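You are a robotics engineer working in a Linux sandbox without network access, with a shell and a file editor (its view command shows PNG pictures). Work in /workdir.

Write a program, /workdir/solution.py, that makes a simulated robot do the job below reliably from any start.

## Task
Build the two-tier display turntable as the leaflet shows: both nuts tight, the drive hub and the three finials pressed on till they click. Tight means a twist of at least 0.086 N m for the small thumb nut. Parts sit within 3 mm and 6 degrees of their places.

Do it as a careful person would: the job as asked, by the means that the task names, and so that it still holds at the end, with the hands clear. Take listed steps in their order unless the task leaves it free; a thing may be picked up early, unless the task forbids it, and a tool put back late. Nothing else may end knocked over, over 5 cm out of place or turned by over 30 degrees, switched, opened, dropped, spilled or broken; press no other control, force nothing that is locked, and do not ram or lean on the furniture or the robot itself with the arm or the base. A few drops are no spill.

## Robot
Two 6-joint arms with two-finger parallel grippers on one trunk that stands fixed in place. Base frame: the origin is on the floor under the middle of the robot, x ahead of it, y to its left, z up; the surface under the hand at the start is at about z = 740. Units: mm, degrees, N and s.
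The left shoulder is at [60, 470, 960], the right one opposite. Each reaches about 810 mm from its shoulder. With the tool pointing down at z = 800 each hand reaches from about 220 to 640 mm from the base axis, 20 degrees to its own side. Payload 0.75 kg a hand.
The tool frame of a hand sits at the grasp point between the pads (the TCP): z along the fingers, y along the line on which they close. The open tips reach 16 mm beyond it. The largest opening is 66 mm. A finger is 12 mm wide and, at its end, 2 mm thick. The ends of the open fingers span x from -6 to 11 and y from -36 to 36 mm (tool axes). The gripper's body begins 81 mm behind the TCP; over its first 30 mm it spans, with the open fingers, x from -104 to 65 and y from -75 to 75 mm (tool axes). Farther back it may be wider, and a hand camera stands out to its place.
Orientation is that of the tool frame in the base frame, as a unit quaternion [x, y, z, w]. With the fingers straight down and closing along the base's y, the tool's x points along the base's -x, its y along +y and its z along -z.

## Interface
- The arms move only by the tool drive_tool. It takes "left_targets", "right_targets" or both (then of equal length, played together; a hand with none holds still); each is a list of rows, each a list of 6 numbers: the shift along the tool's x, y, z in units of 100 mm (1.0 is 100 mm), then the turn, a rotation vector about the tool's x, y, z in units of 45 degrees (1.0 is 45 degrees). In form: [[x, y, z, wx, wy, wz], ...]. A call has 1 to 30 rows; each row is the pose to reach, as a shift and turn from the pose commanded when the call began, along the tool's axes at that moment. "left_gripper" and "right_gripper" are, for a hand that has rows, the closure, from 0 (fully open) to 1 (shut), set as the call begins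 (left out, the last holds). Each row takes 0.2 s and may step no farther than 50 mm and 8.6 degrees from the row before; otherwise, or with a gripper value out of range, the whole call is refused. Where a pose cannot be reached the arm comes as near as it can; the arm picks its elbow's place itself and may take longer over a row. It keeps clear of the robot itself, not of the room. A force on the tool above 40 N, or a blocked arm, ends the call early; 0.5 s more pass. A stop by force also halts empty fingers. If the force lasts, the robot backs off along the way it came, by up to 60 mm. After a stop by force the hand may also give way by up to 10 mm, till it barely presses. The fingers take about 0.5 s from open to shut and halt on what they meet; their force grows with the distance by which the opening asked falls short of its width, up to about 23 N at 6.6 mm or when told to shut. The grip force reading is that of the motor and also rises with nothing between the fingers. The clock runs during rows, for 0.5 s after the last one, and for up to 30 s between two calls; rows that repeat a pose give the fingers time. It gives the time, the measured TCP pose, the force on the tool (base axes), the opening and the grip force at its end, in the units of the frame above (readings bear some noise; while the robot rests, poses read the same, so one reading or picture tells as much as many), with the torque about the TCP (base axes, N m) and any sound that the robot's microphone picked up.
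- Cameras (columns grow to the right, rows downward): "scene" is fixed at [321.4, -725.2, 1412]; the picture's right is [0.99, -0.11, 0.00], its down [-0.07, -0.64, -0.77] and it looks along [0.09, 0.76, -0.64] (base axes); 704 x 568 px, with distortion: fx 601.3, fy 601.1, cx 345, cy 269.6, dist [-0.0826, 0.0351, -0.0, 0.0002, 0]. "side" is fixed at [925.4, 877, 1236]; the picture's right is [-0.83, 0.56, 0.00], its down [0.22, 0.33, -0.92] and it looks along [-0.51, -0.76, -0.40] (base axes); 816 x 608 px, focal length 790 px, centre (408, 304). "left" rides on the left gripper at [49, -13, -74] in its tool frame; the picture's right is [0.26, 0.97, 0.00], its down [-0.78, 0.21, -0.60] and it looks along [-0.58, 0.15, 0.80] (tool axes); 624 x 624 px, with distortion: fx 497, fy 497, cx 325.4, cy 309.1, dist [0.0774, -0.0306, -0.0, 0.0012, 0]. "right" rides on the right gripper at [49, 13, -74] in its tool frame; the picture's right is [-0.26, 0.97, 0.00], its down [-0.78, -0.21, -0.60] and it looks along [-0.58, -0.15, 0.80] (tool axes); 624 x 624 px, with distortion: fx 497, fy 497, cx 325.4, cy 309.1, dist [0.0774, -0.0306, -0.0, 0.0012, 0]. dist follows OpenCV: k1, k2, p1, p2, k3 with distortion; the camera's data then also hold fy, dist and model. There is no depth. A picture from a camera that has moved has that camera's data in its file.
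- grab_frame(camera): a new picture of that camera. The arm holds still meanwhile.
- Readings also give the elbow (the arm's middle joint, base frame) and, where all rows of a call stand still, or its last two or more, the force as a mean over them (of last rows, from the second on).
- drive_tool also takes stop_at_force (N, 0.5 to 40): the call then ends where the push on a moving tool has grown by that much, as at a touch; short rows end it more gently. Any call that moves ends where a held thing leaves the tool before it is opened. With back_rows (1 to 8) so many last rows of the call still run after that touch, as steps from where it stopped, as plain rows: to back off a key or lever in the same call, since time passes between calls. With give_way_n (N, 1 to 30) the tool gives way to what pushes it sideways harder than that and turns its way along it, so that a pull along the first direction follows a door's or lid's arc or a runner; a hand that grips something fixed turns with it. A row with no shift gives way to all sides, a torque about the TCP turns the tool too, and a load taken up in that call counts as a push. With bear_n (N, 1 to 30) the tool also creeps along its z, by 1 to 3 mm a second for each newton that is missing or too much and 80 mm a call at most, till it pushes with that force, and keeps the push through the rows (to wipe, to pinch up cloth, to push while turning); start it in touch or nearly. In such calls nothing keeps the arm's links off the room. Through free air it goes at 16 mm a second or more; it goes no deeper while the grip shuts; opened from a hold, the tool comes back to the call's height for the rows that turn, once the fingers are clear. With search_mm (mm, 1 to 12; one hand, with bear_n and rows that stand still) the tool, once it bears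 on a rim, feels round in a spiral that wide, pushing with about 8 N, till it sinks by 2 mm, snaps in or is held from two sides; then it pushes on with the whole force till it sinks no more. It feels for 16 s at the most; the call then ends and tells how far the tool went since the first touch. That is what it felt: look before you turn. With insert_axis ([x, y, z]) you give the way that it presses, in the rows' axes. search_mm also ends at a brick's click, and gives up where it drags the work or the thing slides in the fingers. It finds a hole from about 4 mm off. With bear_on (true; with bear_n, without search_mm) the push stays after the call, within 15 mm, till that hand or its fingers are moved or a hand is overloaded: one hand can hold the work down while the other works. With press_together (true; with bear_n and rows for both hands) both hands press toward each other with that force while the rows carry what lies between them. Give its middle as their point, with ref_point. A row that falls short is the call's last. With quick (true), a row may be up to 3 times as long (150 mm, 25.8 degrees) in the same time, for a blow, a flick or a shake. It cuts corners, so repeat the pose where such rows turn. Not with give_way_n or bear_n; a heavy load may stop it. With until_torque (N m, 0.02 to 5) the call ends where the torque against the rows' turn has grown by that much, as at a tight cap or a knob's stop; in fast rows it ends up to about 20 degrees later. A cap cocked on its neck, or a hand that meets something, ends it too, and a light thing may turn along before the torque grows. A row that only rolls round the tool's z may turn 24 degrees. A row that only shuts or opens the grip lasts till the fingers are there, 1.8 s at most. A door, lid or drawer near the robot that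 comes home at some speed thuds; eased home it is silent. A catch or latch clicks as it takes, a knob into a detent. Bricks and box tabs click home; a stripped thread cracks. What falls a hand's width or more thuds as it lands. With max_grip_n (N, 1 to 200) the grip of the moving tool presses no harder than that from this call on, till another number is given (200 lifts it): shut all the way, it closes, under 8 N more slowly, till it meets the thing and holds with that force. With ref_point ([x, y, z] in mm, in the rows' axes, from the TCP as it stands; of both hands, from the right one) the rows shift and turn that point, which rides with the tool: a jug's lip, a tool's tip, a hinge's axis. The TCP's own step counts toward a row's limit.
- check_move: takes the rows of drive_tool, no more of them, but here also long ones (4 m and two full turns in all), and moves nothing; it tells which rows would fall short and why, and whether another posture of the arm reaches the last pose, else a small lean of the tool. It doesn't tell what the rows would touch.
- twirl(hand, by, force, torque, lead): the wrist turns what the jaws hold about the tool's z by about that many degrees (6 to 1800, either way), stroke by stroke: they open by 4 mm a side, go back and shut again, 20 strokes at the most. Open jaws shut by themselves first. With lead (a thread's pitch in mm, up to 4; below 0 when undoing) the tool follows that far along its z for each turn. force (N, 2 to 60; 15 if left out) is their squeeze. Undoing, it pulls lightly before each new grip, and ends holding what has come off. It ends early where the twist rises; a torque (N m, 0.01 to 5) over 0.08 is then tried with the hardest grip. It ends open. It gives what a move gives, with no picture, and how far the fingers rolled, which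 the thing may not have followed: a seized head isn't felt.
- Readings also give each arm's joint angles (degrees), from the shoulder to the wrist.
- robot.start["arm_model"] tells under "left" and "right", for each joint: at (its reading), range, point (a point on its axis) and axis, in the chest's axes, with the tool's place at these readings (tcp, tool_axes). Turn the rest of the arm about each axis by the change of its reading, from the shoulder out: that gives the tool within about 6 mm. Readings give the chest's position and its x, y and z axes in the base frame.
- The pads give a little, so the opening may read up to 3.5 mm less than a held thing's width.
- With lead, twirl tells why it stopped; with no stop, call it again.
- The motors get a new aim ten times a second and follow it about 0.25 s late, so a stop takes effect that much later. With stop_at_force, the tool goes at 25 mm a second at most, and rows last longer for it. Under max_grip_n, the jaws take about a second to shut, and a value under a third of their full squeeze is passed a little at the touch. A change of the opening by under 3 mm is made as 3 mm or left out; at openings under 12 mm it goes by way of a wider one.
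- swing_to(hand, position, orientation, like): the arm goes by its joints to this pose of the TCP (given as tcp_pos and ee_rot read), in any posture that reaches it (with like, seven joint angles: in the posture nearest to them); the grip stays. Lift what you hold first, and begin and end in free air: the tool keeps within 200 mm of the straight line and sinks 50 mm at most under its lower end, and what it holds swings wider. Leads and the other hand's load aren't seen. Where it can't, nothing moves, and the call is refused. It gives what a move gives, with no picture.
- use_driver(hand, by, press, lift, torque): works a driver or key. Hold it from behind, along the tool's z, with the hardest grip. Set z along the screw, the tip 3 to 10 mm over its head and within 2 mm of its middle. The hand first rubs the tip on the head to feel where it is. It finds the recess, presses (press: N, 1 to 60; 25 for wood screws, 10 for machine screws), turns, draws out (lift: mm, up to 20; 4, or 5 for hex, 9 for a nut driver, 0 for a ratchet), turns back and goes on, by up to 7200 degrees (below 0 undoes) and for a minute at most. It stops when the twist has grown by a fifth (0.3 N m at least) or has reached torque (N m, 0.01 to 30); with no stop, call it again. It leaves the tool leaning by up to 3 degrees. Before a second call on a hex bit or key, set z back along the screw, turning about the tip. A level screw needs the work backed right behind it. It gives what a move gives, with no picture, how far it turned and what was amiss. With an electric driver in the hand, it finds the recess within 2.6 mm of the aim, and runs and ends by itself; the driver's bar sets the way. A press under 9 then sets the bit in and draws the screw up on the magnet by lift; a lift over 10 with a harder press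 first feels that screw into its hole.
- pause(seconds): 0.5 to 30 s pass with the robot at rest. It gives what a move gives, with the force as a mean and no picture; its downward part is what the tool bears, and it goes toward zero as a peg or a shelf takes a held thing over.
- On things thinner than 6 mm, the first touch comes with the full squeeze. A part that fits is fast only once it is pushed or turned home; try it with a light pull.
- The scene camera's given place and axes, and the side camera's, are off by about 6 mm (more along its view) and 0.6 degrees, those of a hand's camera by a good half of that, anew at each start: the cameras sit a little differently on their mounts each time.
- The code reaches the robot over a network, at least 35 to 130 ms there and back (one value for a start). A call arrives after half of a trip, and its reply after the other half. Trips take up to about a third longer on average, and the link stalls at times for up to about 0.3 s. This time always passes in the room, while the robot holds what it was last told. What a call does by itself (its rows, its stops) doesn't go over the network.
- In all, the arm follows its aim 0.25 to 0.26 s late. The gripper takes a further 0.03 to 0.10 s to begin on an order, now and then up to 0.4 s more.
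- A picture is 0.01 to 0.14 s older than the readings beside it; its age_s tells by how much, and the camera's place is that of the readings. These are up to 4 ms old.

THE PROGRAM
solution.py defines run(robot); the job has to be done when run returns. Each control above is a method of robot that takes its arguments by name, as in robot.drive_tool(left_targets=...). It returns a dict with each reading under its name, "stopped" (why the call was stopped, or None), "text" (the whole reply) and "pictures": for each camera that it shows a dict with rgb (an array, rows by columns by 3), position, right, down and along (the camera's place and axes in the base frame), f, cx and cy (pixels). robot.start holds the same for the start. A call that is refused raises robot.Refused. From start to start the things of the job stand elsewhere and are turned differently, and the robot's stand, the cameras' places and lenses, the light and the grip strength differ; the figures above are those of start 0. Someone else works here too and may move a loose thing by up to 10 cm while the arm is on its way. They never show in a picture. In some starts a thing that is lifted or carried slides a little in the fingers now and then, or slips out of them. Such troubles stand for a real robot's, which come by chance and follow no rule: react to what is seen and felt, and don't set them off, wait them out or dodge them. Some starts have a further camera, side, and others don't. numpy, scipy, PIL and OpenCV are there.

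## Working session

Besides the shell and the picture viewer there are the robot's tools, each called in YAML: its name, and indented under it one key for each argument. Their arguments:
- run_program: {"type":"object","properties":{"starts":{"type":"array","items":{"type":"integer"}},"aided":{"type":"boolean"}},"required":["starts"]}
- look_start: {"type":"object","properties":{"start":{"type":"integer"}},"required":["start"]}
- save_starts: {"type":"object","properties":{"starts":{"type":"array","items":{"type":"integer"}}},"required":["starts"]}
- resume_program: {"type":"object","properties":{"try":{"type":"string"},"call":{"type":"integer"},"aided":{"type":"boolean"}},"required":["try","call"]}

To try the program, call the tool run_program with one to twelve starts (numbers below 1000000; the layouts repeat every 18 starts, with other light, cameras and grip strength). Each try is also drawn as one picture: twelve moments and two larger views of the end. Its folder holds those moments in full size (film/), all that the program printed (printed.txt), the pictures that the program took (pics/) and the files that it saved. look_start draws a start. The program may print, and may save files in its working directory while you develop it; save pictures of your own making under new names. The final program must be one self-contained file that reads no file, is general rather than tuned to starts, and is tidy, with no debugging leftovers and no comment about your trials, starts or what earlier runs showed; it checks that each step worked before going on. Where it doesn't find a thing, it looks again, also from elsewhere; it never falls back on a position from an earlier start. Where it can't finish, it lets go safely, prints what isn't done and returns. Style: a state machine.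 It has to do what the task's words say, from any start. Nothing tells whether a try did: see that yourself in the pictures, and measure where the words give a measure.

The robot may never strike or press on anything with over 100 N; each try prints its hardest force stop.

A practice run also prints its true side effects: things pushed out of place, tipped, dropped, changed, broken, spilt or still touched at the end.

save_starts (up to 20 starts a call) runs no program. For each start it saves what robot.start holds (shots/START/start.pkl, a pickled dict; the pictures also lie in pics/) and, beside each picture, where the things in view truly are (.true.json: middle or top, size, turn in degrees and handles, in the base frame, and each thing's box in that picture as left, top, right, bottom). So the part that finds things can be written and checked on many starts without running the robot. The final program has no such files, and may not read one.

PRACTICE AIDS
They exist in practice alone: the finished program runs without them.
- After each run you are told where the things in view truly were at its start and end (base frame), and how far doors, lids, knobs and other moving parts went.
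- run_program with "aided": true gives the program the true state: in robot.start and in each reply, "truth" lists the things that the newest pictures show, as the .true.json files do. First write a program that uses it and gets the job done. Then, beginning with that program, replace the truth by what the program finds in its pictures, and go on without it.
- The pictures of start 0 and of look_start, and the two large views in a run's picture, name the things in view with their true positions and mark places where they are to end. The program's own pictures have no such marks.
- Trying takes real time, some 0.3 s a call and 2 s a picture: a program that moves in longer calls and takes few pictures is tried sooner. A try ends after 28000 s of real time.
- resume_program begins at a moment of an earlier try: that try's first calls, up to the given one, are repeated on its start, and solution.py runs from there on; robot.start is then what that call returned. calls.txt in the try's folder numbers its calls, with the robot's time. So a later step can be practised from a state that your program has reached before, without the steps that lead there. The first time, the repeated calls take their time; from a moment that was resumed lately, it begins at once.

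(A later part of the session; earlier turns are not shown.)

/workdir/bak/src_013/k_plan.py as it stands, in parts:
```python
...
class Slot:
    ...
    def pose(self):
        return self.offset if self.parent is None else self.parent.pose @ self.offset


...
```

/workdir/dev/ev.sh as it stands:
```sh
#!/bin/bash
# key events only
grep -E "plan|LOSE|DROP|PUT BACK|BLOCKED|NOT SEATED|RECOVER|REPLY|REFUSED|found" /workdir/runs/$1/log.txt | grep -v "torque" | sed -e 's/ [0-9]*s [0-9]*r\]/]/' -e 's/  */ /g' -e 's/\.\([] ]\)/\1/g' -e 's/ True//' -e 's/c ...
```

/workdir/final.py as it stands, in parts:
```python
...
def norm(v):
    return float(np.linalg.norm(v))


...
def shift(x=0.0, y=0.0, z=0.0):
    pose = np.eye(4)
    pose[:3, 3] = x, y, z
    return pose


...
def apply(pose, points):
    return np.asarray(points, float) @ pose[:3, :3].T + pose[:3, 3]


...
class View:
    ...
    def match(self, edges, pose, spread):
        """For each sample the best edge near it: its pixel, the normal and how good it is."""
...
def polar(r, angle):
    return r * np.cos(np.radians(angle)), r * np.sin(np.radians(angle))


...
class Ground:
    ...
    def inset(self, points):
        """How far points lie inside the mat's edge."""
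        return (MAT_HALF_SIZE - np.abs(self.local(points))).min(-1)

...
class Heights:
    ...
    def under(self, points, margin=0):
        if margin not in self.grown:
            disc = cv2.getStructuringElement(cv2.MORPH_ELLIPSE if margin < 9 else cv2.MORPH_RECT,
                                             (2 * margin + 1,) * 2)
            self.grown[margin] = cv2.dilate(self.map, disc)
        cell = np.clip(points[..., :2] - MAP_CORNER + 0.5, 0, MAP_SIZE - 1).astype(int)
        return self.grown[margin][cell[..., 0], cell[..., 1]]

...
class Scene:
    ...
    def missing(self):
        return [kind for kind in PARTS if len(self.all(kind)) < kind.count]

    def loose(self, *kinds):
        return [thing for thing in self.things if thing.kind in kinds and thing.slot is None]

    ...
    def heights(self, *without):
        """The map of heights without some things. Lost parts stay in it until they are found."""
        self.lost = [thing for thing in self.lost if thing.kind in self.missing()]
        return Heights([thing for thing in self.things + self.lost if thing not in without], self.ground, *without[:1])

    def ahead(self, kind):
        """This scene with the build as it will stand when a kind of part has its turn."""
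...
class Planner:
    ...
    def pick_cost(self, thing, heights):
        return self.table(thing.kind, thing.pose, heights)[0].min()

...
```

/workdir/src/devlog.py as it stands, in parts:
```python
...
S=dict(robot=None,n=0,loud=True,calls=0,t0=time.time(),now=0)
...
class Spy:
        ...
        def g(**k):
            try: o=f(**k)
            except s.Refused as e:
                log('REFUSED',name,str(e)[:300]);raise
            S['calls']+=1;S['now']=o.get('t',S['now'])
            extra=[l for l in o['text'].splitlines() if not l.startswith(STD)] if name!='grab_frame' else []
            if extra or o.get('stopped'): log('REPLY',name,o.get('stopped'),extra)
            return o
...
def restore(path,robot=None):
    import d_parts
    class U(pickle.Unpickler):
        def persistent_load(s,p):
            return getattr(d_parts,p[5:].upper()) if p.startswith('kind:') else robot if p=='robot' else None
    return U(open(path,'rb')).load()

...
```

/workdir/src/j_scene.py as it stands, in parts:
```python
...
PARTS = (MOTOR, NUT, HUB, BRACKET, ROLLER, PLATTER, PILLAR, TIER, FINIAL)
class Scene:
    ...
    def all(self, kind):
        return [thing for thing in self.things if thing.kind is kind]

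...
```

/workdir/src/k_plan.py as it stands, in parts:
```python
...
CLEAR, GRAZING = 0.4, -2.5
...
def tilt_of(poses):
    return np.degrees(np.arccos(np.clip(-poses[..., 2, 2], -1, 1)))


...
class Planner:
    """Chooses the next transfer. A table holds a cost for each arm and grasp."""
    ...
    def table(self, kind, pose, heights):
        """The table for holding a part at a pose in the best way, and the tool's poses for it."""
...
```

```bash
cd /workdir; bash dev/ev.sh 057_start99 63 | cut -c1-200 | grep -v "heard: snap" | head -70; cat src/g_world.py; cat src/f_arm.py
```

```text
[90] plan motor [316 75 767] left to [491 128 762] 0.0 0.4 tilt 0
[125] plan nut [ 322 -222 756] right to [462 128 781] 4.0 7.2 tilt 40
[161] BLOCKED 11.5
[312] plan nut [ 482 -218 756] right to [335 0 750] False 0.0 9.5 tilt 0
[338] plan nut [336 1 756] left to [519 129 781] 0.0 0.5 tilt 0
[512] plan hub [303 12 757] left to [490 143 788] 0.4 0.1 tilt 5
[569] plan bracket [629 285 766] left to [538 94 762] 1.8 1.7 tilt 20
[571] LOSE bracket [629 285 766]
[574] found bracket [654 193 766] [ -1 0 151]
[574] plan bracket [654 193 766] left to [538 94 762] 2.4 2.3 tilt 25
[611] plan bracket [307 386 766] left to [443 192 762] 0.0 0.2 tilt 0
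[639] plan bracket [340 446 766] left to [538 191 762] 0.3 0.0 tilt 0
[669] plan bracket [325 490 766] left to [442 95 762] 0.0 0.0 tilt 1
[702] plan roller [ 366 -129 763] left to [538 95 792] 3.4 2.2 tilt 33
[747] plan roller [ 366 -186 764] right to [443 95 792] 2.4 3.6 tilt 30
[786] plan roller [366 -13 763] left to [539 191 791] 0.6 0.2 tilt 0
[830] plan roller [366 -71 763] left to [442 192 791] 1.3 0.6 tilt 21
[876] plan platter [520 472 765] left to [491 142 804] 0.1 0.0 tilt 6
[911] plan pillar [506 -58 789] left to [536 116 809] 4.6 3.1 tilt 35
[948] plan pillar [506 -7 789] left to [492 194 809] 1.8 1.6 tilt 25
[987] plan pillar [ 506 -107 789] right to [446 117 809] 3.6 5.1 tilt 35
[1030] plan tier [ 596 -167 772] right to [366 -41 769] False 0.6 10.2 tilt 15
[1059] plan tier [366 -41 778] left to [492 143 873] 0.4 0.3 tilt 10
[1098] plan finial [ 398 -252 760] right to [447 117 878] 4.7 5.8 tilt 40
[1189] plan finial [ 563 -265 759] right to [315 0 750] False 0.1 9.2 tilt 5
[1217] plan finial [315 -0 759] left to [492 195 878] 0.1 0.1 tilt 5
[1249] plan finial [ 609 -262 760] right to [315 45 750] False 0.2 11.9 tilt 5
[1275] plan finial [315 45 759] left to [538 117 878] 0.5 1.7 tilt 10
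from f_arm import *  # dev

# ---------------------------------------------------------------------------
# What stands where, as a list of things and as a map of heights
# ---------------------------------------------------------------------------

MAP_CORNER, MAP_SIZE = np.array([-100, -900]), np.array([1100, 1800])
STAND_FRONT, STAND_TOP, STRAY_HEIGHT = 200, 912.0, 36.0
# In the base's frame: the mat, its bars (middle and half size), the area where parts can lie, and the leaflet.
MAT_HALF_SIZE = np.array([205, 430])
BARS = [(102, 0, 6, 57), (-102, 0, 6, 57), (0, 102, 57, 6), (0, -102, 57, 6),
        (40, 200, 61, 6), (40, 290, 61, 6), (105, -280, 45, 6), (105, -340, 45, 6)]
WORK_AREA, LEAFLET_FOOT, LEAFLET_HALF_WIDTH = np.array([[-250, -520], [270, 560]]), 228, 260


class Slot:
    """A place for a part, fixed to a parent thing (or None: on the mat); final ones belong to the build."""

    def __init__(self, kind, parent, offset, entry, final=True):
        self.kind, self.parent, self.offset, self.entry, self.final = kind, parent, offset, entry, final

    @property
    def leeway(self):
        """How high above its place a part may seem to stand and still be in it."""
        return STANDS_PROUD.get(self.kind, min(2.6, self.entry - 3.5))

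    @property
    def pose(self):
        return self.offset if self.parent is None else self.parent.pose @ self.offset


class Thing:
    """A part or a fixture at a pose, with the slot in which it sits and those that it offers."""

    def __init__(self, kind, pose):
        self.kind, self.pose, self.slot, self.mapped = kind, pose, None, None
        self.slots = [Slot(part, self, offset, entry) for part, parent, offsets, entry in STEPS
                      if parent is kind for offset in offsets]
        self.fast, self.vague, self.assessed = False, False, None

    def rests_on(self, other):
        return self is other or bool(self.slot and self.slot.parent and self.slot.parent.rests_on(other))

    @property
    def centre(self):
        return apply(self.pose, self.kind.shape.centre)

    @property
    def bottom(self):
        return apply(self.pose, self.kind.shape.corners)[:, 2].min()

    @property
    def body(self):
        return self.kind.shape, self.pose

    def relief(self):
        """The map cells around the thing, and its height over each."""
        if self.mapped is None or self.mapped[0] is not self.pose:
            corners = apply(self.pose, self.kind.shape.corners)[:, :2] - MAP_CORNER
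            low, high = (np.clip(c, 0, MAP_SIZE).astype(int) for c in (corners.min(0), corners.max(0) + 2))
            x, y = np.mgrid[low[0]:high[0], low[1]:high[1]] + MAP_CORNER[:, None, None]
            eye = self.centre + 2e4 * UP
            rays = unit(np.c_[x.ravel(), y.ravel(), np.full(x.size, self.centre[2])] - eye)
            distance = self.kind.shape.cast(apply(inv(self.pose), eye), rays @ self.pose[:3, :3])[0]
            heights = np.maximum(eye[2] + distance * rays[:, 2], 0).reshape(x.shape)
            self.mapped = self.pose, np.s_[low[0]:high[0], low[1]:high[1]], heights
        return self.mapped[1:]


class Ground:
    """The fixed surroundings: the robot's stand and, once the base is known, the mat and what lies beyond it."""

    def __init__(self, base=None):
        self.base = base
        self.floor = TABLE_TOP + MAT if base is None else base[2, 3] - PLATE
        self.map = np.full(MAP_SIZE, self.floor, np.float32)
        if base is not None:
            cells = np.moveaxis(np.indices(MAP_SIZE), 0, -1) + MAP_CORNER
            x, y = np.moveaxis(self.local(cells), -1, 0)
            self.map[self.inset(cells) < -6] -= MAT
            for a, b, length, width in BARS:
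                self.map[(np.abs(x - a) < length) & (np.abs(y - b) < width)] += PLATE
            self.map += np.clip(1.6 * (x - LEAFLET_FOOT), 0, 250) * (np.abs(y) < LEAFLET_HALF_WIDTH)
            self.map[(y < WORK_AREA[0, 1] - 140) | (y > WORK_AREA[1, 1] + 140)] = STAND_TOP
        self.map[:STAND_FRONT - MAP_CORNER[0]] = STAND_TOP

    def local(self, points):
        return (points[..., :2] - self.base[:2, 3]) @ self.base[:2, :2]

    def inset(self, points):
        """How far points lie inside the mat's edge."""
        return (MAT_HALF_SIZE - np.abs(self.local(points))).min(-1)

    def within(self, point, margin=0):
        """The nearest point of the mat's level that lies so far inside the work area."""
        return apply(self.base, [*np.clip(self.local(point), WORK_AREA[0] + margin, WORK_AREA[1] - margin), -PLATE])

    def covers(self, point):
        return norm((self.within(point) - point)[:2]) < 1


class Heights:
    """The height of the scene over each square millimetre, also with all things grown sideways."""

    def __init__(self, things, ground, hollow=None):
        self.map, self.floor = ground.map.copy(), ground.floor
        if hollow is not None:
            centre = np.clip(hollow.centre[:2] - MAP_CORNER, 0, MAP_SIZE - 1).astype(int)
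            level = min(self.map[tuple(centre)], self.floor)
            disc = cv2.circle(np.zeros(MAP_SIZE, np.uint8), centre[::-1].tolist(), 50, 1, -1)
            self.map[(disc > 0) & (self.map == np.float32(level))] = min(hollow.bottom, level)
        for thing in things:
            cells, heights = thing.relief()
            self.map[cells] = np.maximum(self.map[cells], heights)
        self.grown = {0: self.map}
        self.lowest_view = self.floor + (70 if things else 125)

    def under(self, points, margin=0):
        if margin not in self.grown:
            disc = cv2.getStructuringElement(cv2.MORPH_ELLIPSE if margin < 9 else cv2.MORPH_RECT,
                                             (2 * margin + 1,) * 2)
            self.grown[margin] = cv2.dilate(self.map, disc)
        cell = np.clip(points[..., :2] - MAP_CORNER + 0.5, 0, MAP_SIZE - 1).astype(int)
        return self.grown[margin][cell[..., 0], cell[..., 1]]

    def gap(self, poses, points, margin):
        """For each pose, how far the lowest of some points stays above the grown scene."""
        points = points @ poses[..., :3, :3].swapaxes(-1, -2) + poses[..., None, :3, 3]
        return (points[..., 2] - self.under(points, margin)).min(-1)

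    def free_spots(self, radius):
        """The points of a grid that have nothing standing within a radius."""
        room = cv2.distanceTransform(np.uint8(self.map < self.floor + 1), cv2.DIST_L2, 5)
        return 5 * np.argwhere(room[::5, ::5] > radius) + MAP_CORNER

    def hand_gap(self, poses, opening, spare=0):
        tips, fingers, body = hand_points(round(opening))
        return np.minimum.reduce([self.gap(poses, tips, 1 + spare), self.gap(poses, fingers, 3 + spare) - 1,
                                  self.gap(poses, body, 6 + spare) - 3])


def route(arm, goal, heights, opening, load=None):
    """Joint angles that lead to a pose over everything in the way; load are points of a held part."""
    start, end = np.clip(arm.q, JOINT_LOW, JOINT_HIGH), arm.joints(goal)

    def raised(q, height):
        pose = arm.tool(q)
        pose[2, 3] = max(pose[2, 3], height)
        inward = unit((arm.shoulder - pose[:3, 3]) * [1, 1, 0])
        for _ in range(40):
            if arm.joints(pose)[2] >= JOINT_LOW[2]:
                break
            pose[:3, 3] += 2 * inward
        return np.clip(arm.joints(pose), JOINT_LOW, JOINT_HIGH)

    def gaps(qs):
        poses = arm.tool(qs)
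        lowest_parts = TIP[None] if load is None else load
        depth = (poses[:, 2, :3] @ lowest_parts.T).min(1) + poses[:, 2, 3] - heights.floor
        return np.minimum.reduce([heights.hand_gap(poses, opening, 12), heights.gap(poses, lowest_parts, 13),
                                  depth - STRAY_HEIGHT + 10])

    lowest = min(arm.pose[2, 3], goal[2, 3])
    for height in np.arange(lowest, 1100, 12):
        corners = [raised(start, height), raised(end, height)]
        if gaps(np.linspace(*corners, 50)).min() > 14:
            break
    return corners + [end]


def viewpoints(arm, target, distance, heights):
    """The reachable tool poses from which the camera looks at a point from that far."""
    poses = np.array([rz(a) @ ry(b) @ TOOL_DOWN for a in range(0, 360, 15) for b in range(-40, 41, 8)])
    poses[:, :3, 3] = target - poses[:, :3, :3] @ apply(arm.mount, distance * UP)
    poses = poses[(arm.room(poses) > 4) & (poses[:, 2, 3] > heights.lowest_view)]
    sight = apply(arm.mount, np.outer(np.linspace(0, 0.7 * distance, 12), UP))
    clear = (heights.hand_gap(poses, FULL_OPENING, 12) > 14) & (heights.gap(poses, sight, 13) > 10)
    return poses[clear]


def slant(arm, poses):
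    """The angle between the camera's axis and the vertical."""
    return np.degrees(np.arccos(np.clip(-poses[..., 2, :3] @ arm.mount[:3, 2], -1, 1)))
from e_chain import *  # dev

# ---------------------------------------------------------------------------
# Driving one arm. Each joint trails its aim by a sag and by a slack from friction.
# ---------------------------------------------------------------------------

FULL_OPENING, SNAPS = 66.0, ('snap', 'click')
JOINT_STIFFNESS = np.array([180.0, 250.0, 420.0, 60.0, 230.0, 25.0])
DEAD_BAND = np.array([0.02, 0.03, 0.04, 0.04, 0.04, 0.1])
LEARNING = np.array([0.6, 0.4, 0.35, 0.35, 0.35, 0.3])


class Stopped(Exception):
    """The robot ended a move early."""


class Arm(Chain):
    """An arm with its calibration. Poses are true ones, joint angles are as the robot reads them.

    mount is the camera's true pose in the tool's frame, and listed_mount is the one that the robot reckons with.
    """

    def __init__(self, robot, side):
        super().__init__(side)
        self.robot, self.side = robot, side
        along, right = unit([-0.577, -0.1525 * self.sign, 0.8025]), unit([-0.1525 * self.sign, 0.577, 0])
        self.listed_mount = shift(48.7, 13 * self.sign, -73.3)
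        self.listed_mount[:3, :3] = np.c_[right, np.cross(along, right), along]
        self.finger_mount = self.mount = self.listed_mount
        self.offsets, self.drift, self.footing = np.zeros(6), np.zeros(3), np.eye(4)
        self.bias, self.way = np.zeros((2, 6)), np.zeros(6)
        self.payload, self.heard, self.clicks, self.balance = 0.0, set(), 0, np.ones(3)
        self.note(robot.start)
        self.aim = self.q

    @property
    def pose(self):
        return self.tool(self.q)

    def excess(self, q):
        """How far the true joint angles lie from the read ones: fixed offsets, and a drift of the tool."""
        q = np.clip(q, JOINT_LOW - 3, JOINT_HIGH + 3)
        return self.offsets + 100 * (self.inverse(shift(*self.drift / 100) @ self.forward(q)) - q)

    def tool(self, q):
        return self.footing @ self.forward(q + self.excess(q))

    def joints(self, poses):
        q = true = self.inverse(inv(self.footing) @ poses)
        for _ in range(8 if true.ndim == 1 else 3):
            q = true - self.excess(q)
        return q

    def room(self, poses):
        """How many degrees the joints stay inside their limits at these poses."""
        q = self.joints(poses)
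        return np.minimum(q - JOINT_LOW, JOINT_HIGH - q).min(-1)

    def note(self, reply):
        """Takes the readings from a reply, merging the rounded joint angles with the rounded pose."""
        q = np.delete(np.array(reply[self.side + '_joint angles'], float), 2)
        model = self.forward(q)
        rotation = Rotation.from_quat(reply[self.side + '_ee_rot']) * Rotation.from_matrix(model[:3, :3].T)
        miss = np.r_[reply[self.side + '_tcp_pos'] - model[:3, 3], rotation.as_rotvec(degrees=True), np.zeros(6)]
        weights = 1 / np.repeat([0.15, 0.08, 0.05, 0.05], 3)
        rows = np.r_[self.jacobian(q), np.eye(6)] * weights[:, None]
        self.q = q + np.linalg.lstsq(rows, miss * weights, rcond=None)[0]
        self.width = float(reply[self.side + '_grip_width'])
        self.reply = reply
        for line in reply['text'].lower().splitlines():
            if line.startswith('heard'):
                sounds = line.replace(',', ' ').split()
                self.heard.update(sounds)
                self.clicks += sum(sound in SNAPS for sound in sounds) - sounds.count('pop')

    def has_heard(self, *sounds):
        """Whether one of these sounds came since this was last asked."""
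        found = self.heard.intersection(sounds)
        self.heard -= found
        return bool(found)

    def view(self, picture):
        view = View(picture)
        view.arm, view.width, view.listed_mount = self, self.width, inv(self.forward(self.q)) @ view.given
        return self.register(view)

    def register(self, view):
        """Places one of this arm's views by the present calibration."""
        view.q = self.inverse(view.given @ inv(self.listed_mount))
        view.tool = self.tool(view.q)
        view.pose = view.tool @ self.mount
        view.blockers = [(finger_shape(round(view.width)), view.tool)]
        view.balance, view.bare = tuple(self.balance), None
        return view

    def look(self):
        picture = self.robot.grab_frame(camera=self.side)['pictures'][self.side]
        view = self.view(picture)
        keep(view, picture)  # dev
        return view

    def lag(self, q, way):
        """By how much the joints stand beyond their aims after moving that way (0: midway in their slack)."""
        weight = self.load(q)[1]
        sag = np.array([0, 0.21 * weight, 0.25, 0, 0.15, 0]) + self.deflection(q, -9.81 * self.payload * UP)
        slack = np.array([0.16, 0.5 + 0.087 * abs(weight), 0.3, 0.15, 0.3, 0.17])
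        return sag + self.bias.mean(0) - way * (slack + (self.bias[0] - self.bias[1]) / 2)

    def deflection(self, q, force):
        """How far the joints give under a force on the finger tips."""
        jacobian = self.jacobian(q).T
        motion = jacobian[:, :3] + np.radians(np.cross(jacobian[:, 3:], self.forward(q)[:3, :3] @ TIP))
        return np.degrees(np.degrees(motion @ force) / 1000 / JOINT_STIFFNESS)

    def take(self, reply, aim):
        self.note(reply)
        self.aim = aim
        trace(self)  # dev
        if reply['stopped']:
            self.aim = self.q
            raise Stopped(reply['stopped'])

    def send(self, aims, opening=None, **options):
        """Drives through joint aims, one a row. The tool strays from them by a millimetre or two."""
        rows = []
        for aim in np.minimum(aims, JOINT_STOPS):
            last = rows[-1] if rows else self.aim
            step = to_twist(inv(self.forward(last)) @ self.forward(aim))
            count = int(max(norm(step[:3]) / 47, norm(step[3:]) / 8.2, abs(aim[5] - last[5]) / 8.2)) + 1
            rows += list(np.linspace(last, aim, count + 1)[1:])
        if opening is not None:
            options[self.side + '_gripper'] = float(np.clip(1 - opening / FULL_OPENING, 0, 1))
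        for first in range(0, len(rows), 30):
            origin, part = inv(self.forward(self.aim)), rows[first:first + 30]
            targets = [(to_twist(origin @ self.forward(aim)) / np.repeat([100, 45], 3)).tolist() for aim in part]
            self.take(self.robot.drive_tool(**{self.side + '_targets': targets}, **options), part[-1])

    def set_aim(self, aim):
        """Gives the joints a nearby aim, which they then have exactly."""
        aim = np.minimum(aim, JOINT_STOPS)
        pose = self.forward(aim)
        try:
            self.take(self.robot.swing_to(hand=self.side, position=pose[:3, 3].tolist(),
                                          orientation=Rotation.from_matrix(pose[:3, :3]).as_quat().tolist(),
                                          like=np.insert(aim, 2, 0).tolist()), aim)
        except self.robot.Refused:
            self.send([aim])

    def reach(self, pose):
        """Joint angles for a pose. Where the arm is too short, the tool leans so that its tip still gets there."""
        tip = apply(pose, TIP)
        lean = shift(*tip) @ to_pose(np.r_[0, 0, 0, 0.25 * unit(np.cross(self.shoulder - tip, pose[:3, 2]))])
        for _ in range(40):
            q = self.joints(pose)
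            if q[2] > JOINT_LOW[2] - 1:
                break
            pose = lean @ shift(*-tip) @ pose
        return np.clip(q, JOINT_LOW - 1, JOINT_HIGH + 1)

    def step(self, pose, free=True, push=0.0):
        """A short and exact move, with a downward push. In free air it also shows how the joints lag."""
        q = self.reach(pose)
        way = np.sign(q - self.q) * (np.abs(q - self.q) > DEAD_BAND)
        if way[1] * self.way[1] < 0 and not push:
            self.set_aim(self.q - self.lag(self.q, 0.7 * way))
        self.set_aim(q - self.lag(q, np.where(way != 0, way, 0.5 * self.way)) + self.deflection(q, -push * UP))
        self.way = np.where(way != 0, way, self.way)
        if free:
            miss = np.clip(self.q - q, -0.6, 0.6) * (way != 0)
            self.bias += LEARNING * miss * np.where([way < 0, way > 0], 1, 0.3)

    def follow(self, path, opening=None):
        """Drives through joint angles, one a row, taking up the slack."""
        aims, last = [], self.q
        for q in path:
            way = np.sign(q - last) * (np.abs(q - last) > DEAD_BAND / np.sqrt(len(path)))
            aims.append(q - self.lag(q, way))
            self.way, last = np.where(way != 0, way, self.way), q
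        self.send(aims + aims[-1:] * 2, opening)

    def sweep(self, corners, opening=None, speed=1.0):
        """Goes through joint angles at an even pace, starting and ending gently."""
        corners = np.array([self.q, *corners])
        dense = np.concatenate([np.linspace(a, b, 8, False) for a, b in zip(corners, corners[1:])] + [corners[-1:]])
        poses = [self.forward(q) for q in dense]
        steps = [to_twist(inv(a) @ b) for a, b in zip(poses, poses[1:])]
        gone = np.cumsum([0] + [max(norm(s[:3]) / 42, norm(s[3:]) / 7.5, 1e-6) for s in steps])
        k = np.arange(int(gone[-1] / speed) + 3)
        pace = np.cumsum(np.minimum(1, np.minimum(0.5 * (k + 1), 0.12 * 2.5**k[::-1].clip(0, 9))))
        marks = pace / pace[-1] * gone[-1]
        self.follow(np.array([np.interp(marks, gone, column) for column in dense.T]).T, opening)

    def shift_by(self, offset):
        """Moves the tool in a straight line, with care over the first stretch."""
        start = self.pose
        for share in (0.3, 1.0):
            self.step(shift(*(share * offset)) @ start, share == 1)

    def error(self, target, point, along):
        """How far a point of the tool has yet to go along a line, and by how much it is beside it."""
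        offset = apply(target, point) - apply(self.pose, point)
        return float(offset @ along), norm(offset - along * (offset @ along))

    def approach(self, target, point, along, stops, tolerance):
        """Steps along the line to a target, halting so far from it, and then onto that line if it is beside it."""
        for ahead in stops:
            self.step(shift(*(-ahead * along)) @ target)
            log('   step', round(ahead, 1), np.round(self.error(target, point, along), 2))  # dev
        for _ in range(4):
            ahead, beside = self.error(target, point, along)
            if beside < tolerance:
                break
            self.step(shift(*(-max(ahead, stops[-1]) * along)) @ target)
            log('   again', np.round(self.error(target, point, along), 2))  # dev

    def settle(self, target, point, tolerance):
        """Steps until a point of the tool is at its target."""
        for _ in range(5):
            if norm(apply(target, point) - apply(self.pose, point)) < tolerance:
                break
            self.step(target)

    def creep(self, target, point, along, stride, force=0.0):
        """Goes along a line in short steps, pushing up to that hard where it is held up; tells what is left."""
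        push = 0.0
        for _ in range(16):
            ahead = self.error(target, point, along)[0]
            if ahead < 0.7 or push > force:
                break
            length = min(stride, ahead)
            self.step(shift(*((length - ahead) * along)) @ target, False, -push * along[2])
            moved = ahead - self.error(target, point, along)[0]
            log('   creep', push, np.round(self.error(target, point, along), 2))  # dev
            push = push + 2.5 if moved < 0.3 * length else max(push - 2.5, 0)
        return self.error(target, point, along)[0]

    def press(self, target, point, way, most):
        """Pushes a point of the tool at a target, harder and harder, up to a force; tells whether something snaps."""
        steering = np.zeros(3)
        for push in np.arange(6, 1.4 * most, 3.5):
            offset, felt = apply(target, point) - apply(self.pose, point), self.reply[self.side + '_contact_force']
            strained = push > 10 and (felt[2] > most or norm(felt) > 34 or norm(offset) > 7)
            if strained or self.heard.intersection(SNAPS):
                break
            steering[:2] += 0.2 * offset[:2]
            q = self.reach(shift(z=-offset[2] - 0.5) @ target)
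            give = self.deflection(q, push * way + steering)
            self.way = np.clip(2 * give, -1, 1)
            self.set_aim(q - self.lag(q, self.way) + give)
            log('   press', push, np.round(self.error(target, point, -UP), 1), np.round(self.reply[self.side + '_contact_force']), (apply(self.pose, point) - apply(target, point))[:2].round(1), way[:2])  # dev
        return self.has_heard(*SNAPS)

    def roll(self, angle):
        """Turns the last joint alone to an angle, counted clockwise about the tool's z."""
        self.set_aim(np.r_[(self.q - self.lag(self.q, 0))[:5], angle * self.sign])

    def twist(self, angle, torque):
        """Turns the last joint by an angle; tells whether the torque against it reached that much on the way."""
        rows = [[0, 0, 0, 0, 0, a / 45] for a in np.linspace(0, angle, min(30, abs(angle) // 4) + 1)[1:]]
        self.relax()
        try:
            self.take(self.robot.drive_tool(**{self.side + '_targets': rows}, until_torque=torque),
                      self.aim + [0, 0, 0, 0, 0, angle * self.sign])
        except Stopped as stop:
            if 'torque' not in str(stop):
                raise
            self.relax()
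            return True
        return False

    def jaws(self, opening):
        self.send([self.aim] * 4, opening)

    def relax(self):
        """Takes the push off without moving."""
        self.set_aim(self.q - self.lag(self.q, 0))
```

```bash
cd /workdir; cat src/j_scene.py
```

```text
from i_spot import *  # dev

# ---------------------------------------------------------------------------
# What is known of the table
# ---------------------------------------------------------------------------

PARTS = (MOTOR, NUT, HUB, BRACKET, ROLLER, PLATTER, PILLAR, TIER, FINIAL)


class Scene:
    """The things that were found, those that were lost from the build, false sightings, and grasps that failed."""

    def __init__(self):
        self.ground, self.things, self.lost, self.phantoms, self.failures = Ground(), [], [], [], []

    @property
    def floor(self):
        return self.ground.floor

    def all(self, kind):
        return [thing for thing in self.things if thing.kind is kind]

    def missing(self):
        return [kind for kind in PARTS if len(self.all(kind)) < kind.count]

    def loose(self, *kinds):
        return [thing for thing in self.things if thing.kind in kinds and thing.slot is None]

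    def placed(self, kind):
        return [thing for thing in self.all(kind) if thing.slot]

    def bears(self, thing):
        return any(other.slot and other.slot.parent is thing for other in self.things)

    def open_slots(self, kind):
        filled = [thing.slot for thing in self.things]
        return [slot for thing in self.things if thing.slot for slot in thing.slots
                if slot.kind is kind and slot not in filled]

    def empty_seats(self, kind, without=None):
        """The slots of the empty fixtures for a kind of part."""
        seat, inside, _ = SEATS.get(kind, (None,) * 3)
        return [Slot(kind, fixture, inside, 13, False) for fixture in self.all(seat)
                if not self.taken(kind, fixture.pose @ inside, without)]

    def fixture_of(self, thing):
        """The fixture in which a part is laid out, or None."""
        return next((slot.parent for slot in self.empty_seats(thing.kind, thing)
                     if np.less(thing.kind.miss(thing.pose, slot.pose), (3, 8)).all()), None)

    def move(self, thing, pose):
        """Gives a thing a new pose; what sits on it goes along."""
        for other in self.things:
            if other.slot and other.slot.parent is thing:
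                self.move(other, pose @ inv(thing.pose) @ other.pose)
        thing.pose = pose

    def heights(self, *without):
        """The map of heights without some things. Lost parts stay in it until they are found."""
        self.lost = [thing for thing in self.lost if thing.kind in self.missing()]
        return Heights([thing for thing in self.things + self.lost if thing not in without], self.ground, *without[:1])

    def ahead(self, kind):
        """This scene with the build as it will stand when a kind of part has its turn."""
        future = copy(self)
        future.things = list(self.things)
        for earlier in PARTS[:PARTS.index(kind)]:
            for slot in future.open_slots(earlier):
                future.things.append(Thing(earlier, slot.pose))
                future.things[-1].slot = slot
        return future

    def around(self, view, point, radius, without=()):
        """The bodies that may hide something near a point, or lie close behind it."""
        ray = unit(point - view.pose[:3, 3])
        return [thing.body for thing in self.things if thing not in without
                and norm(np.cross(thing.centre - point, ray)) < thing.kind.shape.radius + radius]

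    def level_at(self, view, uv):
        """The level of the surface on which a small part lies that shows at these pixels."""
        for kind, top, radius in ((TIER, 4.9, 66), (PLATTER, 5, 90), (BASE, 0, 95)):
            for thing in self.all(kind):
                spot = apply(inv(thing.pose), view.on_level(uv, thing.pose[2, 3] + top + 8))[:2]
                if np.linalg.norm(spot, np.inf if kind is BASE else 2) < radius:
                    return apply(thing.pose, [*spot, top])[2]
        return self.floor - MAT * (self.ground.inset(view.on_level(uv, self.floor + 4)) < 0)

    def add(self, kind, pose, vague=False):
        if kind in SEATED:
            kind = SEATED[kind]
            seat, inside, _ = SEATS[kind]
            if not any(norm(thing.pose[:2, 3] - pose[:2, 3]) < 10 for thing in self.all(seat)):
                self.things.append(Thing(seat, pose))
            pose = pose @ inside
        self.things.append(Thing(kind, pose))
        self.things[-1].vague = vague
        log('found', kind.name, 'VAGUE' * vague, self.things[-1].centre.round(), to_twist(pose)[3:].round())  # dev

    def forget(self, thing):
        self.lost += [other for other in self.things if other.rests_on(thing) and other.slot]
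        self.things = [other for other in self.things if not other.rests_on(thing)]

    def scan(self, fresh, views, lenient):
        """Looks for the missing parts in the fresh ones of some views; if lenient, faint sightings count too."""
        for kind in self.missing():
            for slot in self.open_slots(kind) + self.empty_seats(kind):
                fit = confirm(views, kind, slot.pose, self.around(views[-1], slot.pose[:3, 3], 50))
                if fit.score > kind.faint + 0.12 and kind in self.missing() and not self.taken(kind, fit.pose):
                    self.add(kind, fit.pose)
                    if slot.final:
                        self.seat(self.things[-1], slot)
        for kind in (PLATTER, TIER):
            for level in [self.floor + 10] + [slot.pose[2, 3] for slot in self.open_slots(kind)]:
                sighting = find_large(fresh, kind, level) if kind in self.missing() else None
                if sighting and self.ground.covers(sighting[1].pose[:3, 3]):
                    self.add(kind, sighting[1].pose)
        faint = []
        for colour, view in product(PATCH_AREAS, fresh):
            faint += self.scan_view(view, views, colour) if self.wanted(colour) else []
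        for _, kind, pose in sorted(faint, key=lambda option: -option[0]) if lenient else ():
            refuted = sum(norm(spot[:2] - apply(pose, kind.shape.centre)[:2]) < 12 for spot in self.phantoms) > 1
            if SEATED.get(kind, kind) in self.missing() and not self.taken(kind, pose) and not refuted:
                self.add(kind, pose, True)

    def wanted(self, colour):
        return [kind for kind in SMALL_KINDS if kind.colour == colour and SEATED.get(kind, kind) in self.missing()]

    def coloured(self, colour):
        alike = {'grey', 'steel'} if colour in ('grey', 'steel') else {colour}
        return [thing.body for thing in self.things if alike.intersection(thing.kind.shape.colours)]

    def scan_view(self, view, views, colour):
        """Adds the parts of a colour that show well in a view, and tells those that show faintly."""
        faint, mask = [], view.uncovered(self.coloured(colour), 3)
        for uv in patches(view, colour, lambda uv: self.level_at(view, uv) + 30, mask):
            level, options = self.level_at(view, uv), []
            others = self.around(view, view.on_level(uv, level + 15), 50)
            on_mat = level == self.floor and self.ground.inset(view.on_level(uv, level + 10)) > 10
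            for kind in [kind for kind in SMALL_KINDS if kind.colour == colour]:
                for number, fit in enumerate(identify(view, kind, lambda z: view.on_level(uv, level + z), others)):
                    if fit.score > 0.2 and not self.taken(kind, fit.pose) and self.ground.covers(fit.pose[:3, 3]):
                        fit = confirm(views, kind, fit.pose, others, 0.7 if on_mat else 10)
                        usual = number == 0 and kind not in SEATS
                        options.append((fit.rank * (1 if usual else 0.8), kind, fit, usual))
            if not options:
                continue
            _, kind, fit, usual = max(options, key=lambda option: option[0])
            if fit.score > 0.2: log('  patch', view.number, [(k.name, round(float(f.score), 2), round(float(r), 2)) for r, k, f, _ in options], fit.pose[:3, 3].round())  # dev
            if fit.score > 0.5 and fit.rank > 0.36 and kind in self.wanted(colour):
                self.add(kind, fit.pose, not (usual and on_mat))
            elif fit.score > 0.26:
                faint.append((fit.score, kind, fit.pose))
        return faint

    def study(self, views, thing):
        """Works out anew, from close views, which small part a thing is and how it lies; tells whether one shows."""
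        self.things.remove(thing)
        colour, options = thing.kind.colour, []
        others = [other.body for other in self.things
                  if norm(other.centre - thing.centre) < other.kind.shape.radius + 90]
        point = triangulate(views, colour, apply(thing.pose, thing.kind.shape.painted), self.coloured(colour))
        guesses = [(kind, fit.pose) for kind, view in product(self.wanted(colour), views)
                   for fit in identify(view, kind, lambda z: point, others)]
        guesses.append((thing.kind, thing.pose))
        for kind, pose in guesses + [(kind, pose @ PILLAR_UPENDED) for kind, pose in guesses if kind is PILLAR]:
            for tilt, weight in ((0.7, 1), (15, 0.85)):
                fit = confirm(views, kind, confirm(views, kind, pose, others, tilt).pose, others, reach=0)
                if fit.score > kind.faint and not self.taken(kind, fit.pose):
                    options.append((fit.rank * weight * (0.8 if kind in SEATS else 1), kind, fit.pose))
        log('study', thing.kind.name, thing.centre.round(), point.round(), [(k.name, round(float(r), 2), round(angle_between(p[:3, 2], UP))) for r, k, p in sorted(options, key=lambda o: -o[0])[:6]])  # dev
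        if options:
            self.add(*max(options, key=lambda option: option[0])[1:])
            for view in views: show(view, [self.things[-1].body] + others, f'study{view.number}')  # dev
        return bool(options)

    def relocate(self, view, thing):
        """Refines the pose of a loose part from a close view; tells whether it shows there."""
        fixture = self.fixture_of(thing)
        _, inside, kind = SEATS[thing.kind] if fixture else (None, np.eye(4), thing.kind)
        pose, others = (fixture or thing).pose, self.around(view, thing.centre, kind.shape.radius + 8, [thing, fixture])
        if kind in (PLATTER, TIER):
            fit = fit_large(view, kind, pose, 30, others)
        else:
            for seen in (view, view.shrunk(1.6 / view.scale_at(thing.centre))):
                fits = [refine(seen, kind, pose, reach, others, 8 if kind is MOTOR else 1.5) for reach in (0, 2, 7)]
                fit = max(fits, key=lambda fit: fit.score)
                if fit.score > kind.faint:
                    break
        show(view, [(kind.shape, fit.pose)] + others, f'relocate {kind.name} {fit.score:.2f}')  # dev
        log('relocate', kind.name, round(fit.score, 2), fit.count, to_twist(inv(pose) @ kind.nearest(fit.pose, pose)))  # dev
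        if fit.score < kind.faint * (0.6 if kind.miss(fit.pose, pose)[0] < 1.5 else 1):
            return False
        thing.pose = thing.kind.nearest(fit.pose @ inside, thing.pose)
        if fixture:
            fixture.pose = fit.pose
        return True

    def stack(self, root, without):
        """A thing with all that is fast on it as one shape, and the bodies that may hide it."""
        members = [thing for thing in self.things
                   if thing is root or thing.fast and thing.rests_on(root) and thing is not without]
        others = [thing.body for thing in self.things
                  if thing not in members and (thing.slot or thing is without or thing.kind in (PLATTER, TIER))]
        return Group([(thing.kind.shape, inv(root.pose) @ thing.pose) for thing in members]), others

    def anchor(self, view, root, without=None):
        """Refines the pose of the platter or the base under a thing, with all that is on it.

        Tells whether it shows where it should; None if too little of it is in view.
        """
        while root and root.slot and root.kind not in (BASE, PLATTER):
            root = root.slot.parent
        if root is None:
            return None
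        group, others = self.stack(root, without)
        small = view.shrunk(2.2 / view.scale_at((without or root).centre))
        prior = root.slot.pose @ flattened(inv(root.slot.pose) @ root.pose) if root.slot else root.pose
        best = fit_near(small, group, prior, 1.0 if root.slot else 0.2, others)
        if root.kind is PLATTER:
            yaw = best_yaw(view, group, best.pose, others, 16)
            if yaw:
                self.move(root, best.pose @ rz(yaw))
                best = fit_near(small, group, root.pose, 1.0, self.stack(root, without)[1])
        elif best.score < 0.45:
            best = max(best, find_moved(small, group, prior, others), key=lambda fit: fit.score)
        show(view, [(group, best.pose)] + others, f'anchor {best.score:.2f}')  # dev
        log('anchor', root.kind.name, round(best.score, 2), best.count, to_twist(inv(prior) @ best.pose))  # dev
        if best.score < 0.4 or best.count < 40:
            return None if best.count < 40 else False
        if root.kind is BASE and norm((best.pose - root.pose)[:2, 3]) > 3:
            change = flattened(best.pose) @ inv(flattened(root.pose))
            for thing in self.things:
                if not thing.slot and thing is not without:
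                    thing.pose = change @ thing.pose
            self.ground = Ground(change @ self.ground.base)
        self.move(root, best.pose)
        return True

    def gauge(self, view, thing, slot):
        """Measures a part that should stand in a slot, or straight above it; tells whether it shows there."""
        kind, others = thing.kind, self.around(view, thing.centre, thing.kind.shape.radius + 8, [thing])
        seat = kind.nearest(slot.pose, thing.pose)
        if kind in (HUB, PLATTER, TIER):
            seat = seat @ rz(heading((inv(seat) @ thing.pose)[:, 0]))
        small = view.shrunk((2.2 if kind in (PLATTER, TIER) else 3.5) / view.scale_at(thing.centre))
        heights = {0, *(max(round((thing.pose - seat)[2, 3] + change), 0) for change in (-2, 0, 2))}
        fits = [small.fit(kind.shape, start, doubt(start, [0.5, 0.5, 8, 1.5, 1.5, 3]), (3, 2, 1.3), others)
                for start in [shift(z=z) @ seat for z in heights] + [seat @ PILLAR_UPENDED] * (kind is PILLAR)]
        if kind is PILLAR: log('  ends', [round(fit.score, 2) for fit in fits])  # dev
        fit = max(fits, key=lambda fit: fit.score + 0.02 * fit.pose[:3, 2] @ seat[:3, 2])
        score = fit.score * overlap(view, kind, fit.pose, others)**0.7
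        show(view, [(kind.shape, fit.pose)] + others, f'gauge {kind.name} {score:.2f}')  # dev
        log('gauge', kind.name, round(score, 2), fit.count, (fit.pose - seat)[:3, 3], to_twist(inv(kind.nearest(slot.pose, fit.pose)) @ fit.pose)[3:])  # dev
        if score > kind.faint:
            thing.pose = fit.pose
        return score > kind.faint

    def seat(self, thing, slot):
        """Takes a part as placed if it sits in a slot; tells whether it does."""
        kind = thing.kind
        offset = inv(slot.pose) @ kind.nearest(thing.pose, slot.pose)
        aside, height = norm((thing.pose - slot.pose)[:2, 3]), (slot.pose @ offset - slot.pose)[2, 3]
        lean = angle_between(offset[:3, 2], UP)
        turned = kind not in (HUB, PLATTER) and abs(heading(offset[:, 0])) > 5
        if aside > 2.5 or height > slot.leeway or lean > 1 + 80 / kind.shape.radius or turned:
            return False
        thing.slot, thing.fast = slot, thing.fast or kind not in STANDS_PROUD
        thing.pose = shift(z=0 if thing.fast else max(height, 0)) @ slot.pose @ flattened(offset)
        return True

    def verify(self, view, thing):
        """Whether a view shows a part sitting in its slot."""
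        before = thing.pose
        if self.gauge(view, thing, thing.slot) and self.seat(thing, thing.slot):
            return True
        thing.pose = before
        return False

    def taken(self, kind, pose, without=None):
        """Whether a known part already stands there."""
        centre = apply(pose, kind.shape.centre)
        return any(thing.kind in PARTS and thing.kind.shape.clearance(apply(inv(thing.pose), [centre]))[0] < 3
                   for thing in self.things if thing is not without)
```

```bash
cd /workdir; cat > dev/mv.py <<'E'
import glob,re,numpy as np
num=lambda s:np.array([float(x) for x in re.findall(r'-?\d+\.?\d*',s)])
sh=np.array([[60,470],[60,-470]])
far=lambda p:np.linalg.norm(sh-p[:2],axis=1).min()
N=0
for r in sorted(glob.glob('runs/0[2-5]*')):
    try: L=open(r+'/log.txt').read().splitlines()
    except: continue
    if not any(l.startswith('[6') and 'found motor' in l for l in L[:400]): continue
    N+=1
    lost=None;prev=''
    for l in L:
        m=re.match(r'\[(\d+) \d+s \d+r\] +(\S+) (\S+)(.*)',l)
        if not m: continue
        if m[2]=='plan': pn=int(m[1])
        if m[2]=='LOSE' and int(m[1])-pn<5: lost=(m[3],num(m[4]),m[1])
        if m[2]=='found' and lost and m[3]==lost[0]:
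            p=num(m[4])[:3];d=np.linalg.norm((p-lost[1])[:2])
            if d>10: print(r[5:],lost[2],m[3],lost[1],p,'moved %.0f far %.0f>%.0f'%(d,far(lost[1]),far(p)))
            lost=None
print(N)
E
python dev/mv.py
```

```text
036_start28 174 motor [302. -12. 772.] [316.  -0. 772.] moved 18 far 518>535
036_start33 600 bracket [477. 577. 768.] [405. 585. 768.] moved 72 far 431>364
037_start20 191 nut [379.  18. 759.] [356. -15. 760.] moved 40 far 553>543
037_start46 143 nut [370. -13. 762.] [333.  30. 763.] moved 57 far 552>518
041_start13 396 nut [ 559. -182.  757.] [ 548. -102.  758.] moved 81 far 576>611
041_start34 167 nut [476.  49. 754.] [416.  47. 756.] moved 60 far 592>553
042_start31 128 motor [615.  81. 769.] [673.  73. 768.] moved 59 far 678>730
042_start39 415 hub [ 383. -244.  757.] [ 475. -262.  756.] moved 94 far 394>464
042_start40 508 bracket [586. 258. 767.] [609. 189. 766.] moved 73 far 567>617
043_start50 519 bracket [311. 672. 770.] [333. 609. 769.] moved 67 far 322>306
043_start51 118 motor [653. 290. 766.] [661. 350. 766.] moved 61 far 620>613
046_start55 102 nut [ 437. -330.  753.] [ 487. -262.  756.] moved 84 far 402>475
046_start60 618 bracket [312. 482. 768.] [333. 404. 768.] moved 81 far 252>281
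047_start54 1300 finial [360.  56. 758.] [330. 140. 758.] moved 89 far 511>426
051_start70 164 nut [481.  52. 755.] [407.  41. 757.] moved 75 far 593>552
051_start71 580 bracket [335. 450. 767.] [364. 397. 766.] moved 60 far 276>313
051_start73 616 bracket [348. 251. 767.] [400. 332. 767.] moved 96 far 362>367
053_start80 979 finial [304.  17. 762.] [307.  99. 762.] moved 82 far 515>446
054_start87 1176 finial [ 306. -197.  758.] [ 361. -182.  757.] moved 57 far 367>417
057_start99 571 bracket [629. 285. 766.] [654. 193. 766.] moved 95 far 598>655
91
```

```bash
cd /workdir; export OMP_NUM_THREADS=1; cat > dev/q1.py <<'E'
from t import *
import k_plan
job=devlog.restore('runs/057_start99/ck/0062.pkl');sc=job.scene
m=sc.all(MOTOR)[0];c=m.centre
m.pose=shift(*(c+[77,54,0]))@rz(3)@shift(*-c)@m.pose
print(m.centre,[norm((m.centre-a.shoulder)[:2]) for a in job.arms],m.pose[:3,3])
for steep in (52,60,70,80):
    k_plan.STEEPEST=steep
    for gap in (CLEAR,GRAZING):
        P=Planner(sc,job.arms,gap)
        for name,H in (('all',sc.heights(m)),('nopillars',sc.heights(m,*sc.all(PILLAR))),('none',sc.heights(m,*sc.loose(*PARTS)))):
            c,T=P.table(MOTOR,m.pose,H)
            print(steep,gap,name,[(round(c[a].min(),1),round(tilt_of(T[a,c[a].argmin()]))) for a in (0,1)])
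print([(round(float(tilt_of(g.pose))),g.cost) for g in MOTOR.grasps][:80])
E
python dev/q1.py
```

```text
[649.28  22.35 767.88] [740.0267833977136, 767.8877233678418] [659.95  25.61 750.4 ]
52 0.4 all [(np.float64(inf), 30), (np.float64(inf), 30)]
52 0.4 nopillars [(np.float64(inf), 30), (np.float64(inf), 30)]
52 0.4 none [(np.float64(inf), 30), (np.float64(inf), 30)]
52 -2.5 all [(np.float64(inf), 30), (np.float64(inf), 30)]
52 -2.5 nopillars [(np.float64(inf), 30), (np.float64(inf), 30)]
52 -2.5 none [(np.float64(inf), 30), (np.float64(inf), 30)]
60 0.4 all [(np.float64(inf), 30), (np.float64(inf), 30)]
60 0.4 nopillars [(np.float64(inf), 30), (np.float64(inf), 30)]
60 0.4 none [(np.float64(inf), 30), (np.float64(inf), 30)]
60 -2.5 all [(np.float64(inf), 30), (np.float64(inf), 30)]
60 -2.5 nopillars [(np.float64(inf), 30), (np.float64(inf), 30)]
60 -2.5 none [(np.float64(inf), 30), (np.float64(inf), 30)]
70 0.4 all [(np.float64(inf), 30), (np.float64(inf), 30)]
70 0.4 nopillars [(np.float64(inf), 30), (np.float64(inf), 30)]
70 0.4 none [(np.float64(inf), 30), (np.float64(inf), 30)]
70 -2.5 all [(np.float64(inf), 30), (np.float64(inf), 30)]
70 -2.5 nopillars [(np.float64(inf), 30), (np.float64(inf), 30)]
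70 -2.5 none [(np.float64(inf), 30), (np.float64(inf), 30)]
80 0.4 all [(np.float64(inf), 30), (np.float64(inf), 30)]
80 0.4 nopillars [(np.float64(inf), 30), (np.float64(inf), 30)]
80 0.4 none [(np.float64(inf), 30), (np.float64(inf), 30)]
80 -2.5 all [(np.float64(inf), 30), (np.float64(inf), 30)]
80 -2.5 nopillars [(np.float64(inf), 30), (np.float64(inf), 30)]
80 -2.5 none [(np.float64(inf), 30), (np.float64(inf), 30)]
[(30, 1), (25, 0), (25, 1), (20, 0), (20, 1), (15, 0), (15, 1), (10, 0), (10, 1), (5, 0), (5, 1), (0, 0), (0, 1), (5, 0), (5, 1), (10, 0), (10, 1), (15, 0), (15, 1), (20, 0), (20, 1), (25, 0), (25, 1), (30, 1), (35, 0), (35, 1), (40, 0), (45, 0), (45, 1), (50, 0), (50, 1), (60, 1), (75, 0), (75, 1), (90, 0), (90, 1), (105, 0), (105, 1), (120, 0), (120, 1), (135, 0), (135, 1), (150, 0), (150, 1), (165, 0), (165, 1), (180, 0), (180, 1), (50, 0), (50, 1), (45, 1), (40, 0), (35, 0), (30, 1), (25, 0), (25, 1), (20, 0), (20, 1), (15, 0), (15, 1), (10, 0), (10, 1), (5, 0), (5, 1), (0, 0), (0, 1), (5, 0), (5, 1), (10, 0), (10, 1), (15, 0), (15, 1), (20, 0), (20, 1), (25, 0), (25, 1), (30, 1), (35, 1), (180, 0), (180, 1)]
```

```bash
cd /workdir; export OMP_NUM_THREADS=1; cat > dev/q2.py <<'E'
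"""Monte Carlo: a loose part moved by 50..100 mm; is there still a grasp?"""
from t import *
import collections
devlog.S['loud']=False
def first(run):
    for f in sorted(glob.glob(f'{run}/ck/*.pkl')):
        job=devlog.restore(f)
        if not job.scene.missing() and not any(t.vague for t in job.scene.things): return job
def layouts():
    R={}
    for r in sorted(r for n in ('046','047','051','053','054') for r in glob.glob(f'runs/{n}_*')): R[int(r.split('start')[1])%18]=r
    return [R[k] for k in sorted(R)]
def cases(job,rng,N):
    sc=job.scene
    for t in sc.loose(MOTOR,NUT,HUB,BRACKET,FINIAL):
        p0,c=t.pose,t.centre;H=sc.heights(t);n=0
        for _ in range(N*6):
            t.pose=shift(*(c+[*polar(rng.uniform(50,100),rng.uniform(0,360)),0]))@rz(rng.uniform(-10,10))@shift(*-c)@p0
            if H.under(apply(t.pose,t.kind.skin),4).max()>sc.floor+1 or sc.ground.inset(t.centre)<5: continue
            n+=1;yield t
            if n==N: break
        t.pose=p0
if __name__=='__main__':
    rng=np.random.default_rng(int(sys.argv[1]));tot=collections.Counter();bad=collections.Counter()
    for r in layouts()[int(sys.argv[1])::2]:
        job=first(r);sc=job.scene;out=[]
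        for t in cases(job,rng,24):
            far=min(norm((t.centre-a.shoulder)[:2]) for a in job.arms);tot[t.kind.name]+=1
            if far<640: continue
            others=[o for o in sc.loose(*PARTS) if o is not t]
            c=Planner(sc,job.arms,GRAZING).pick_cost(t,sc.ahead(t.kind).heights(t,*others))
            if np.isinf(c): bad[t.kind.name]+=1;out.append(f'{t.kind.name[:3]}{far:.0f}')
        print(int(r.split('start')[1])%18,' '.join(sorted(out)),flush=True)
    print({k:f'{bad[k]}/{tot[k]}' for k in tot})
E
python dev/q2.py 0 > /tmp/q0.txt & python dev/q2.py 1 > /tmp/q1.txt; wait; cat /tmp/q0.txt /tmp/q1.txt
```

```text
0 mot691 mot700 mot712 mot718 mot719 mot733 mot738 mot739 mot740 mot741 mot741
2 fin723 fin724 fin735 mot720
4 
6 mot703 mot705 mot714 mot722 mot725 mot730 mot739 mot741 mot743 mot747 mot748 mot751 mot754 mot765 mot773
8 fin750
10 mot701 mot705 mot711 nut760 nut762 nut763 nut764 nut765 nut767 nut778
12 nut751
14 mot716 mot737 mot741 mot755
16 fin661 fin665 fin666 fin670 fin673 fin688 fin692 fin693 fin703 fin703 fin706 fin717 fin722 fin724 fin725 fin731 fin737 fin740 fin746 fin749 fin750 fin750 fin754 fin757 fin759 fin759 fin760 fin763 fin768
{'motor': '34/207', 'bracket': '0/864', 'hub': '0/216', 'finial': '33/648', 'nut': '8/432'}
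1 
3 mot695 mot699 mot699 mot706 mot710 mot711 mot712 mot714 mot718 mot721 mot722 mot724 mot728 mot728 mot730 mot737 mot743
5 fin654 fin657 fin657 fin665 fin665 fin678 fin695 fin701 fin708 fin716 fin721 fin723 mot693
7 fin649 fin673 fin689 fin692 fin694 fin719 fin720 fin724 fin729 fin744
9 mot715 mot716 mot720 mot723 mot723 mot729 mot729 mot730 mot731 mot732 mot736 mot736 mot739 mot743 mot754 mot757 mot767
11 
13 fin662 fin664 fin674 fin678 fin678 fin684 fin686 fin688 fin691 fin694 fin696 fin715 fin716 fin731 fin743 fin749 fin755 fin760 fin766 fin772 fin775 fin788 mot730 mot740 mot745 mot748 mot752 mot762 mot767 mot767
15 fin647 fin649 fin653 fin655 fin661 fin661 fin664 fin664 fin670 fin679 fin682 fin726 fin730 fin733 fin747 fin749 fin751 fin752 mot666 mot676 nut739
17 fin735 fin744 fin745 fin747 fin759 fin760 fin763 fin763 fin764 fin768 fin771 fin771 nut758
{'motor': '45/202', 'bracket': '0/855', 'hub': '0/216', 'finial': '74/648', 'nut': '2/432'}
```

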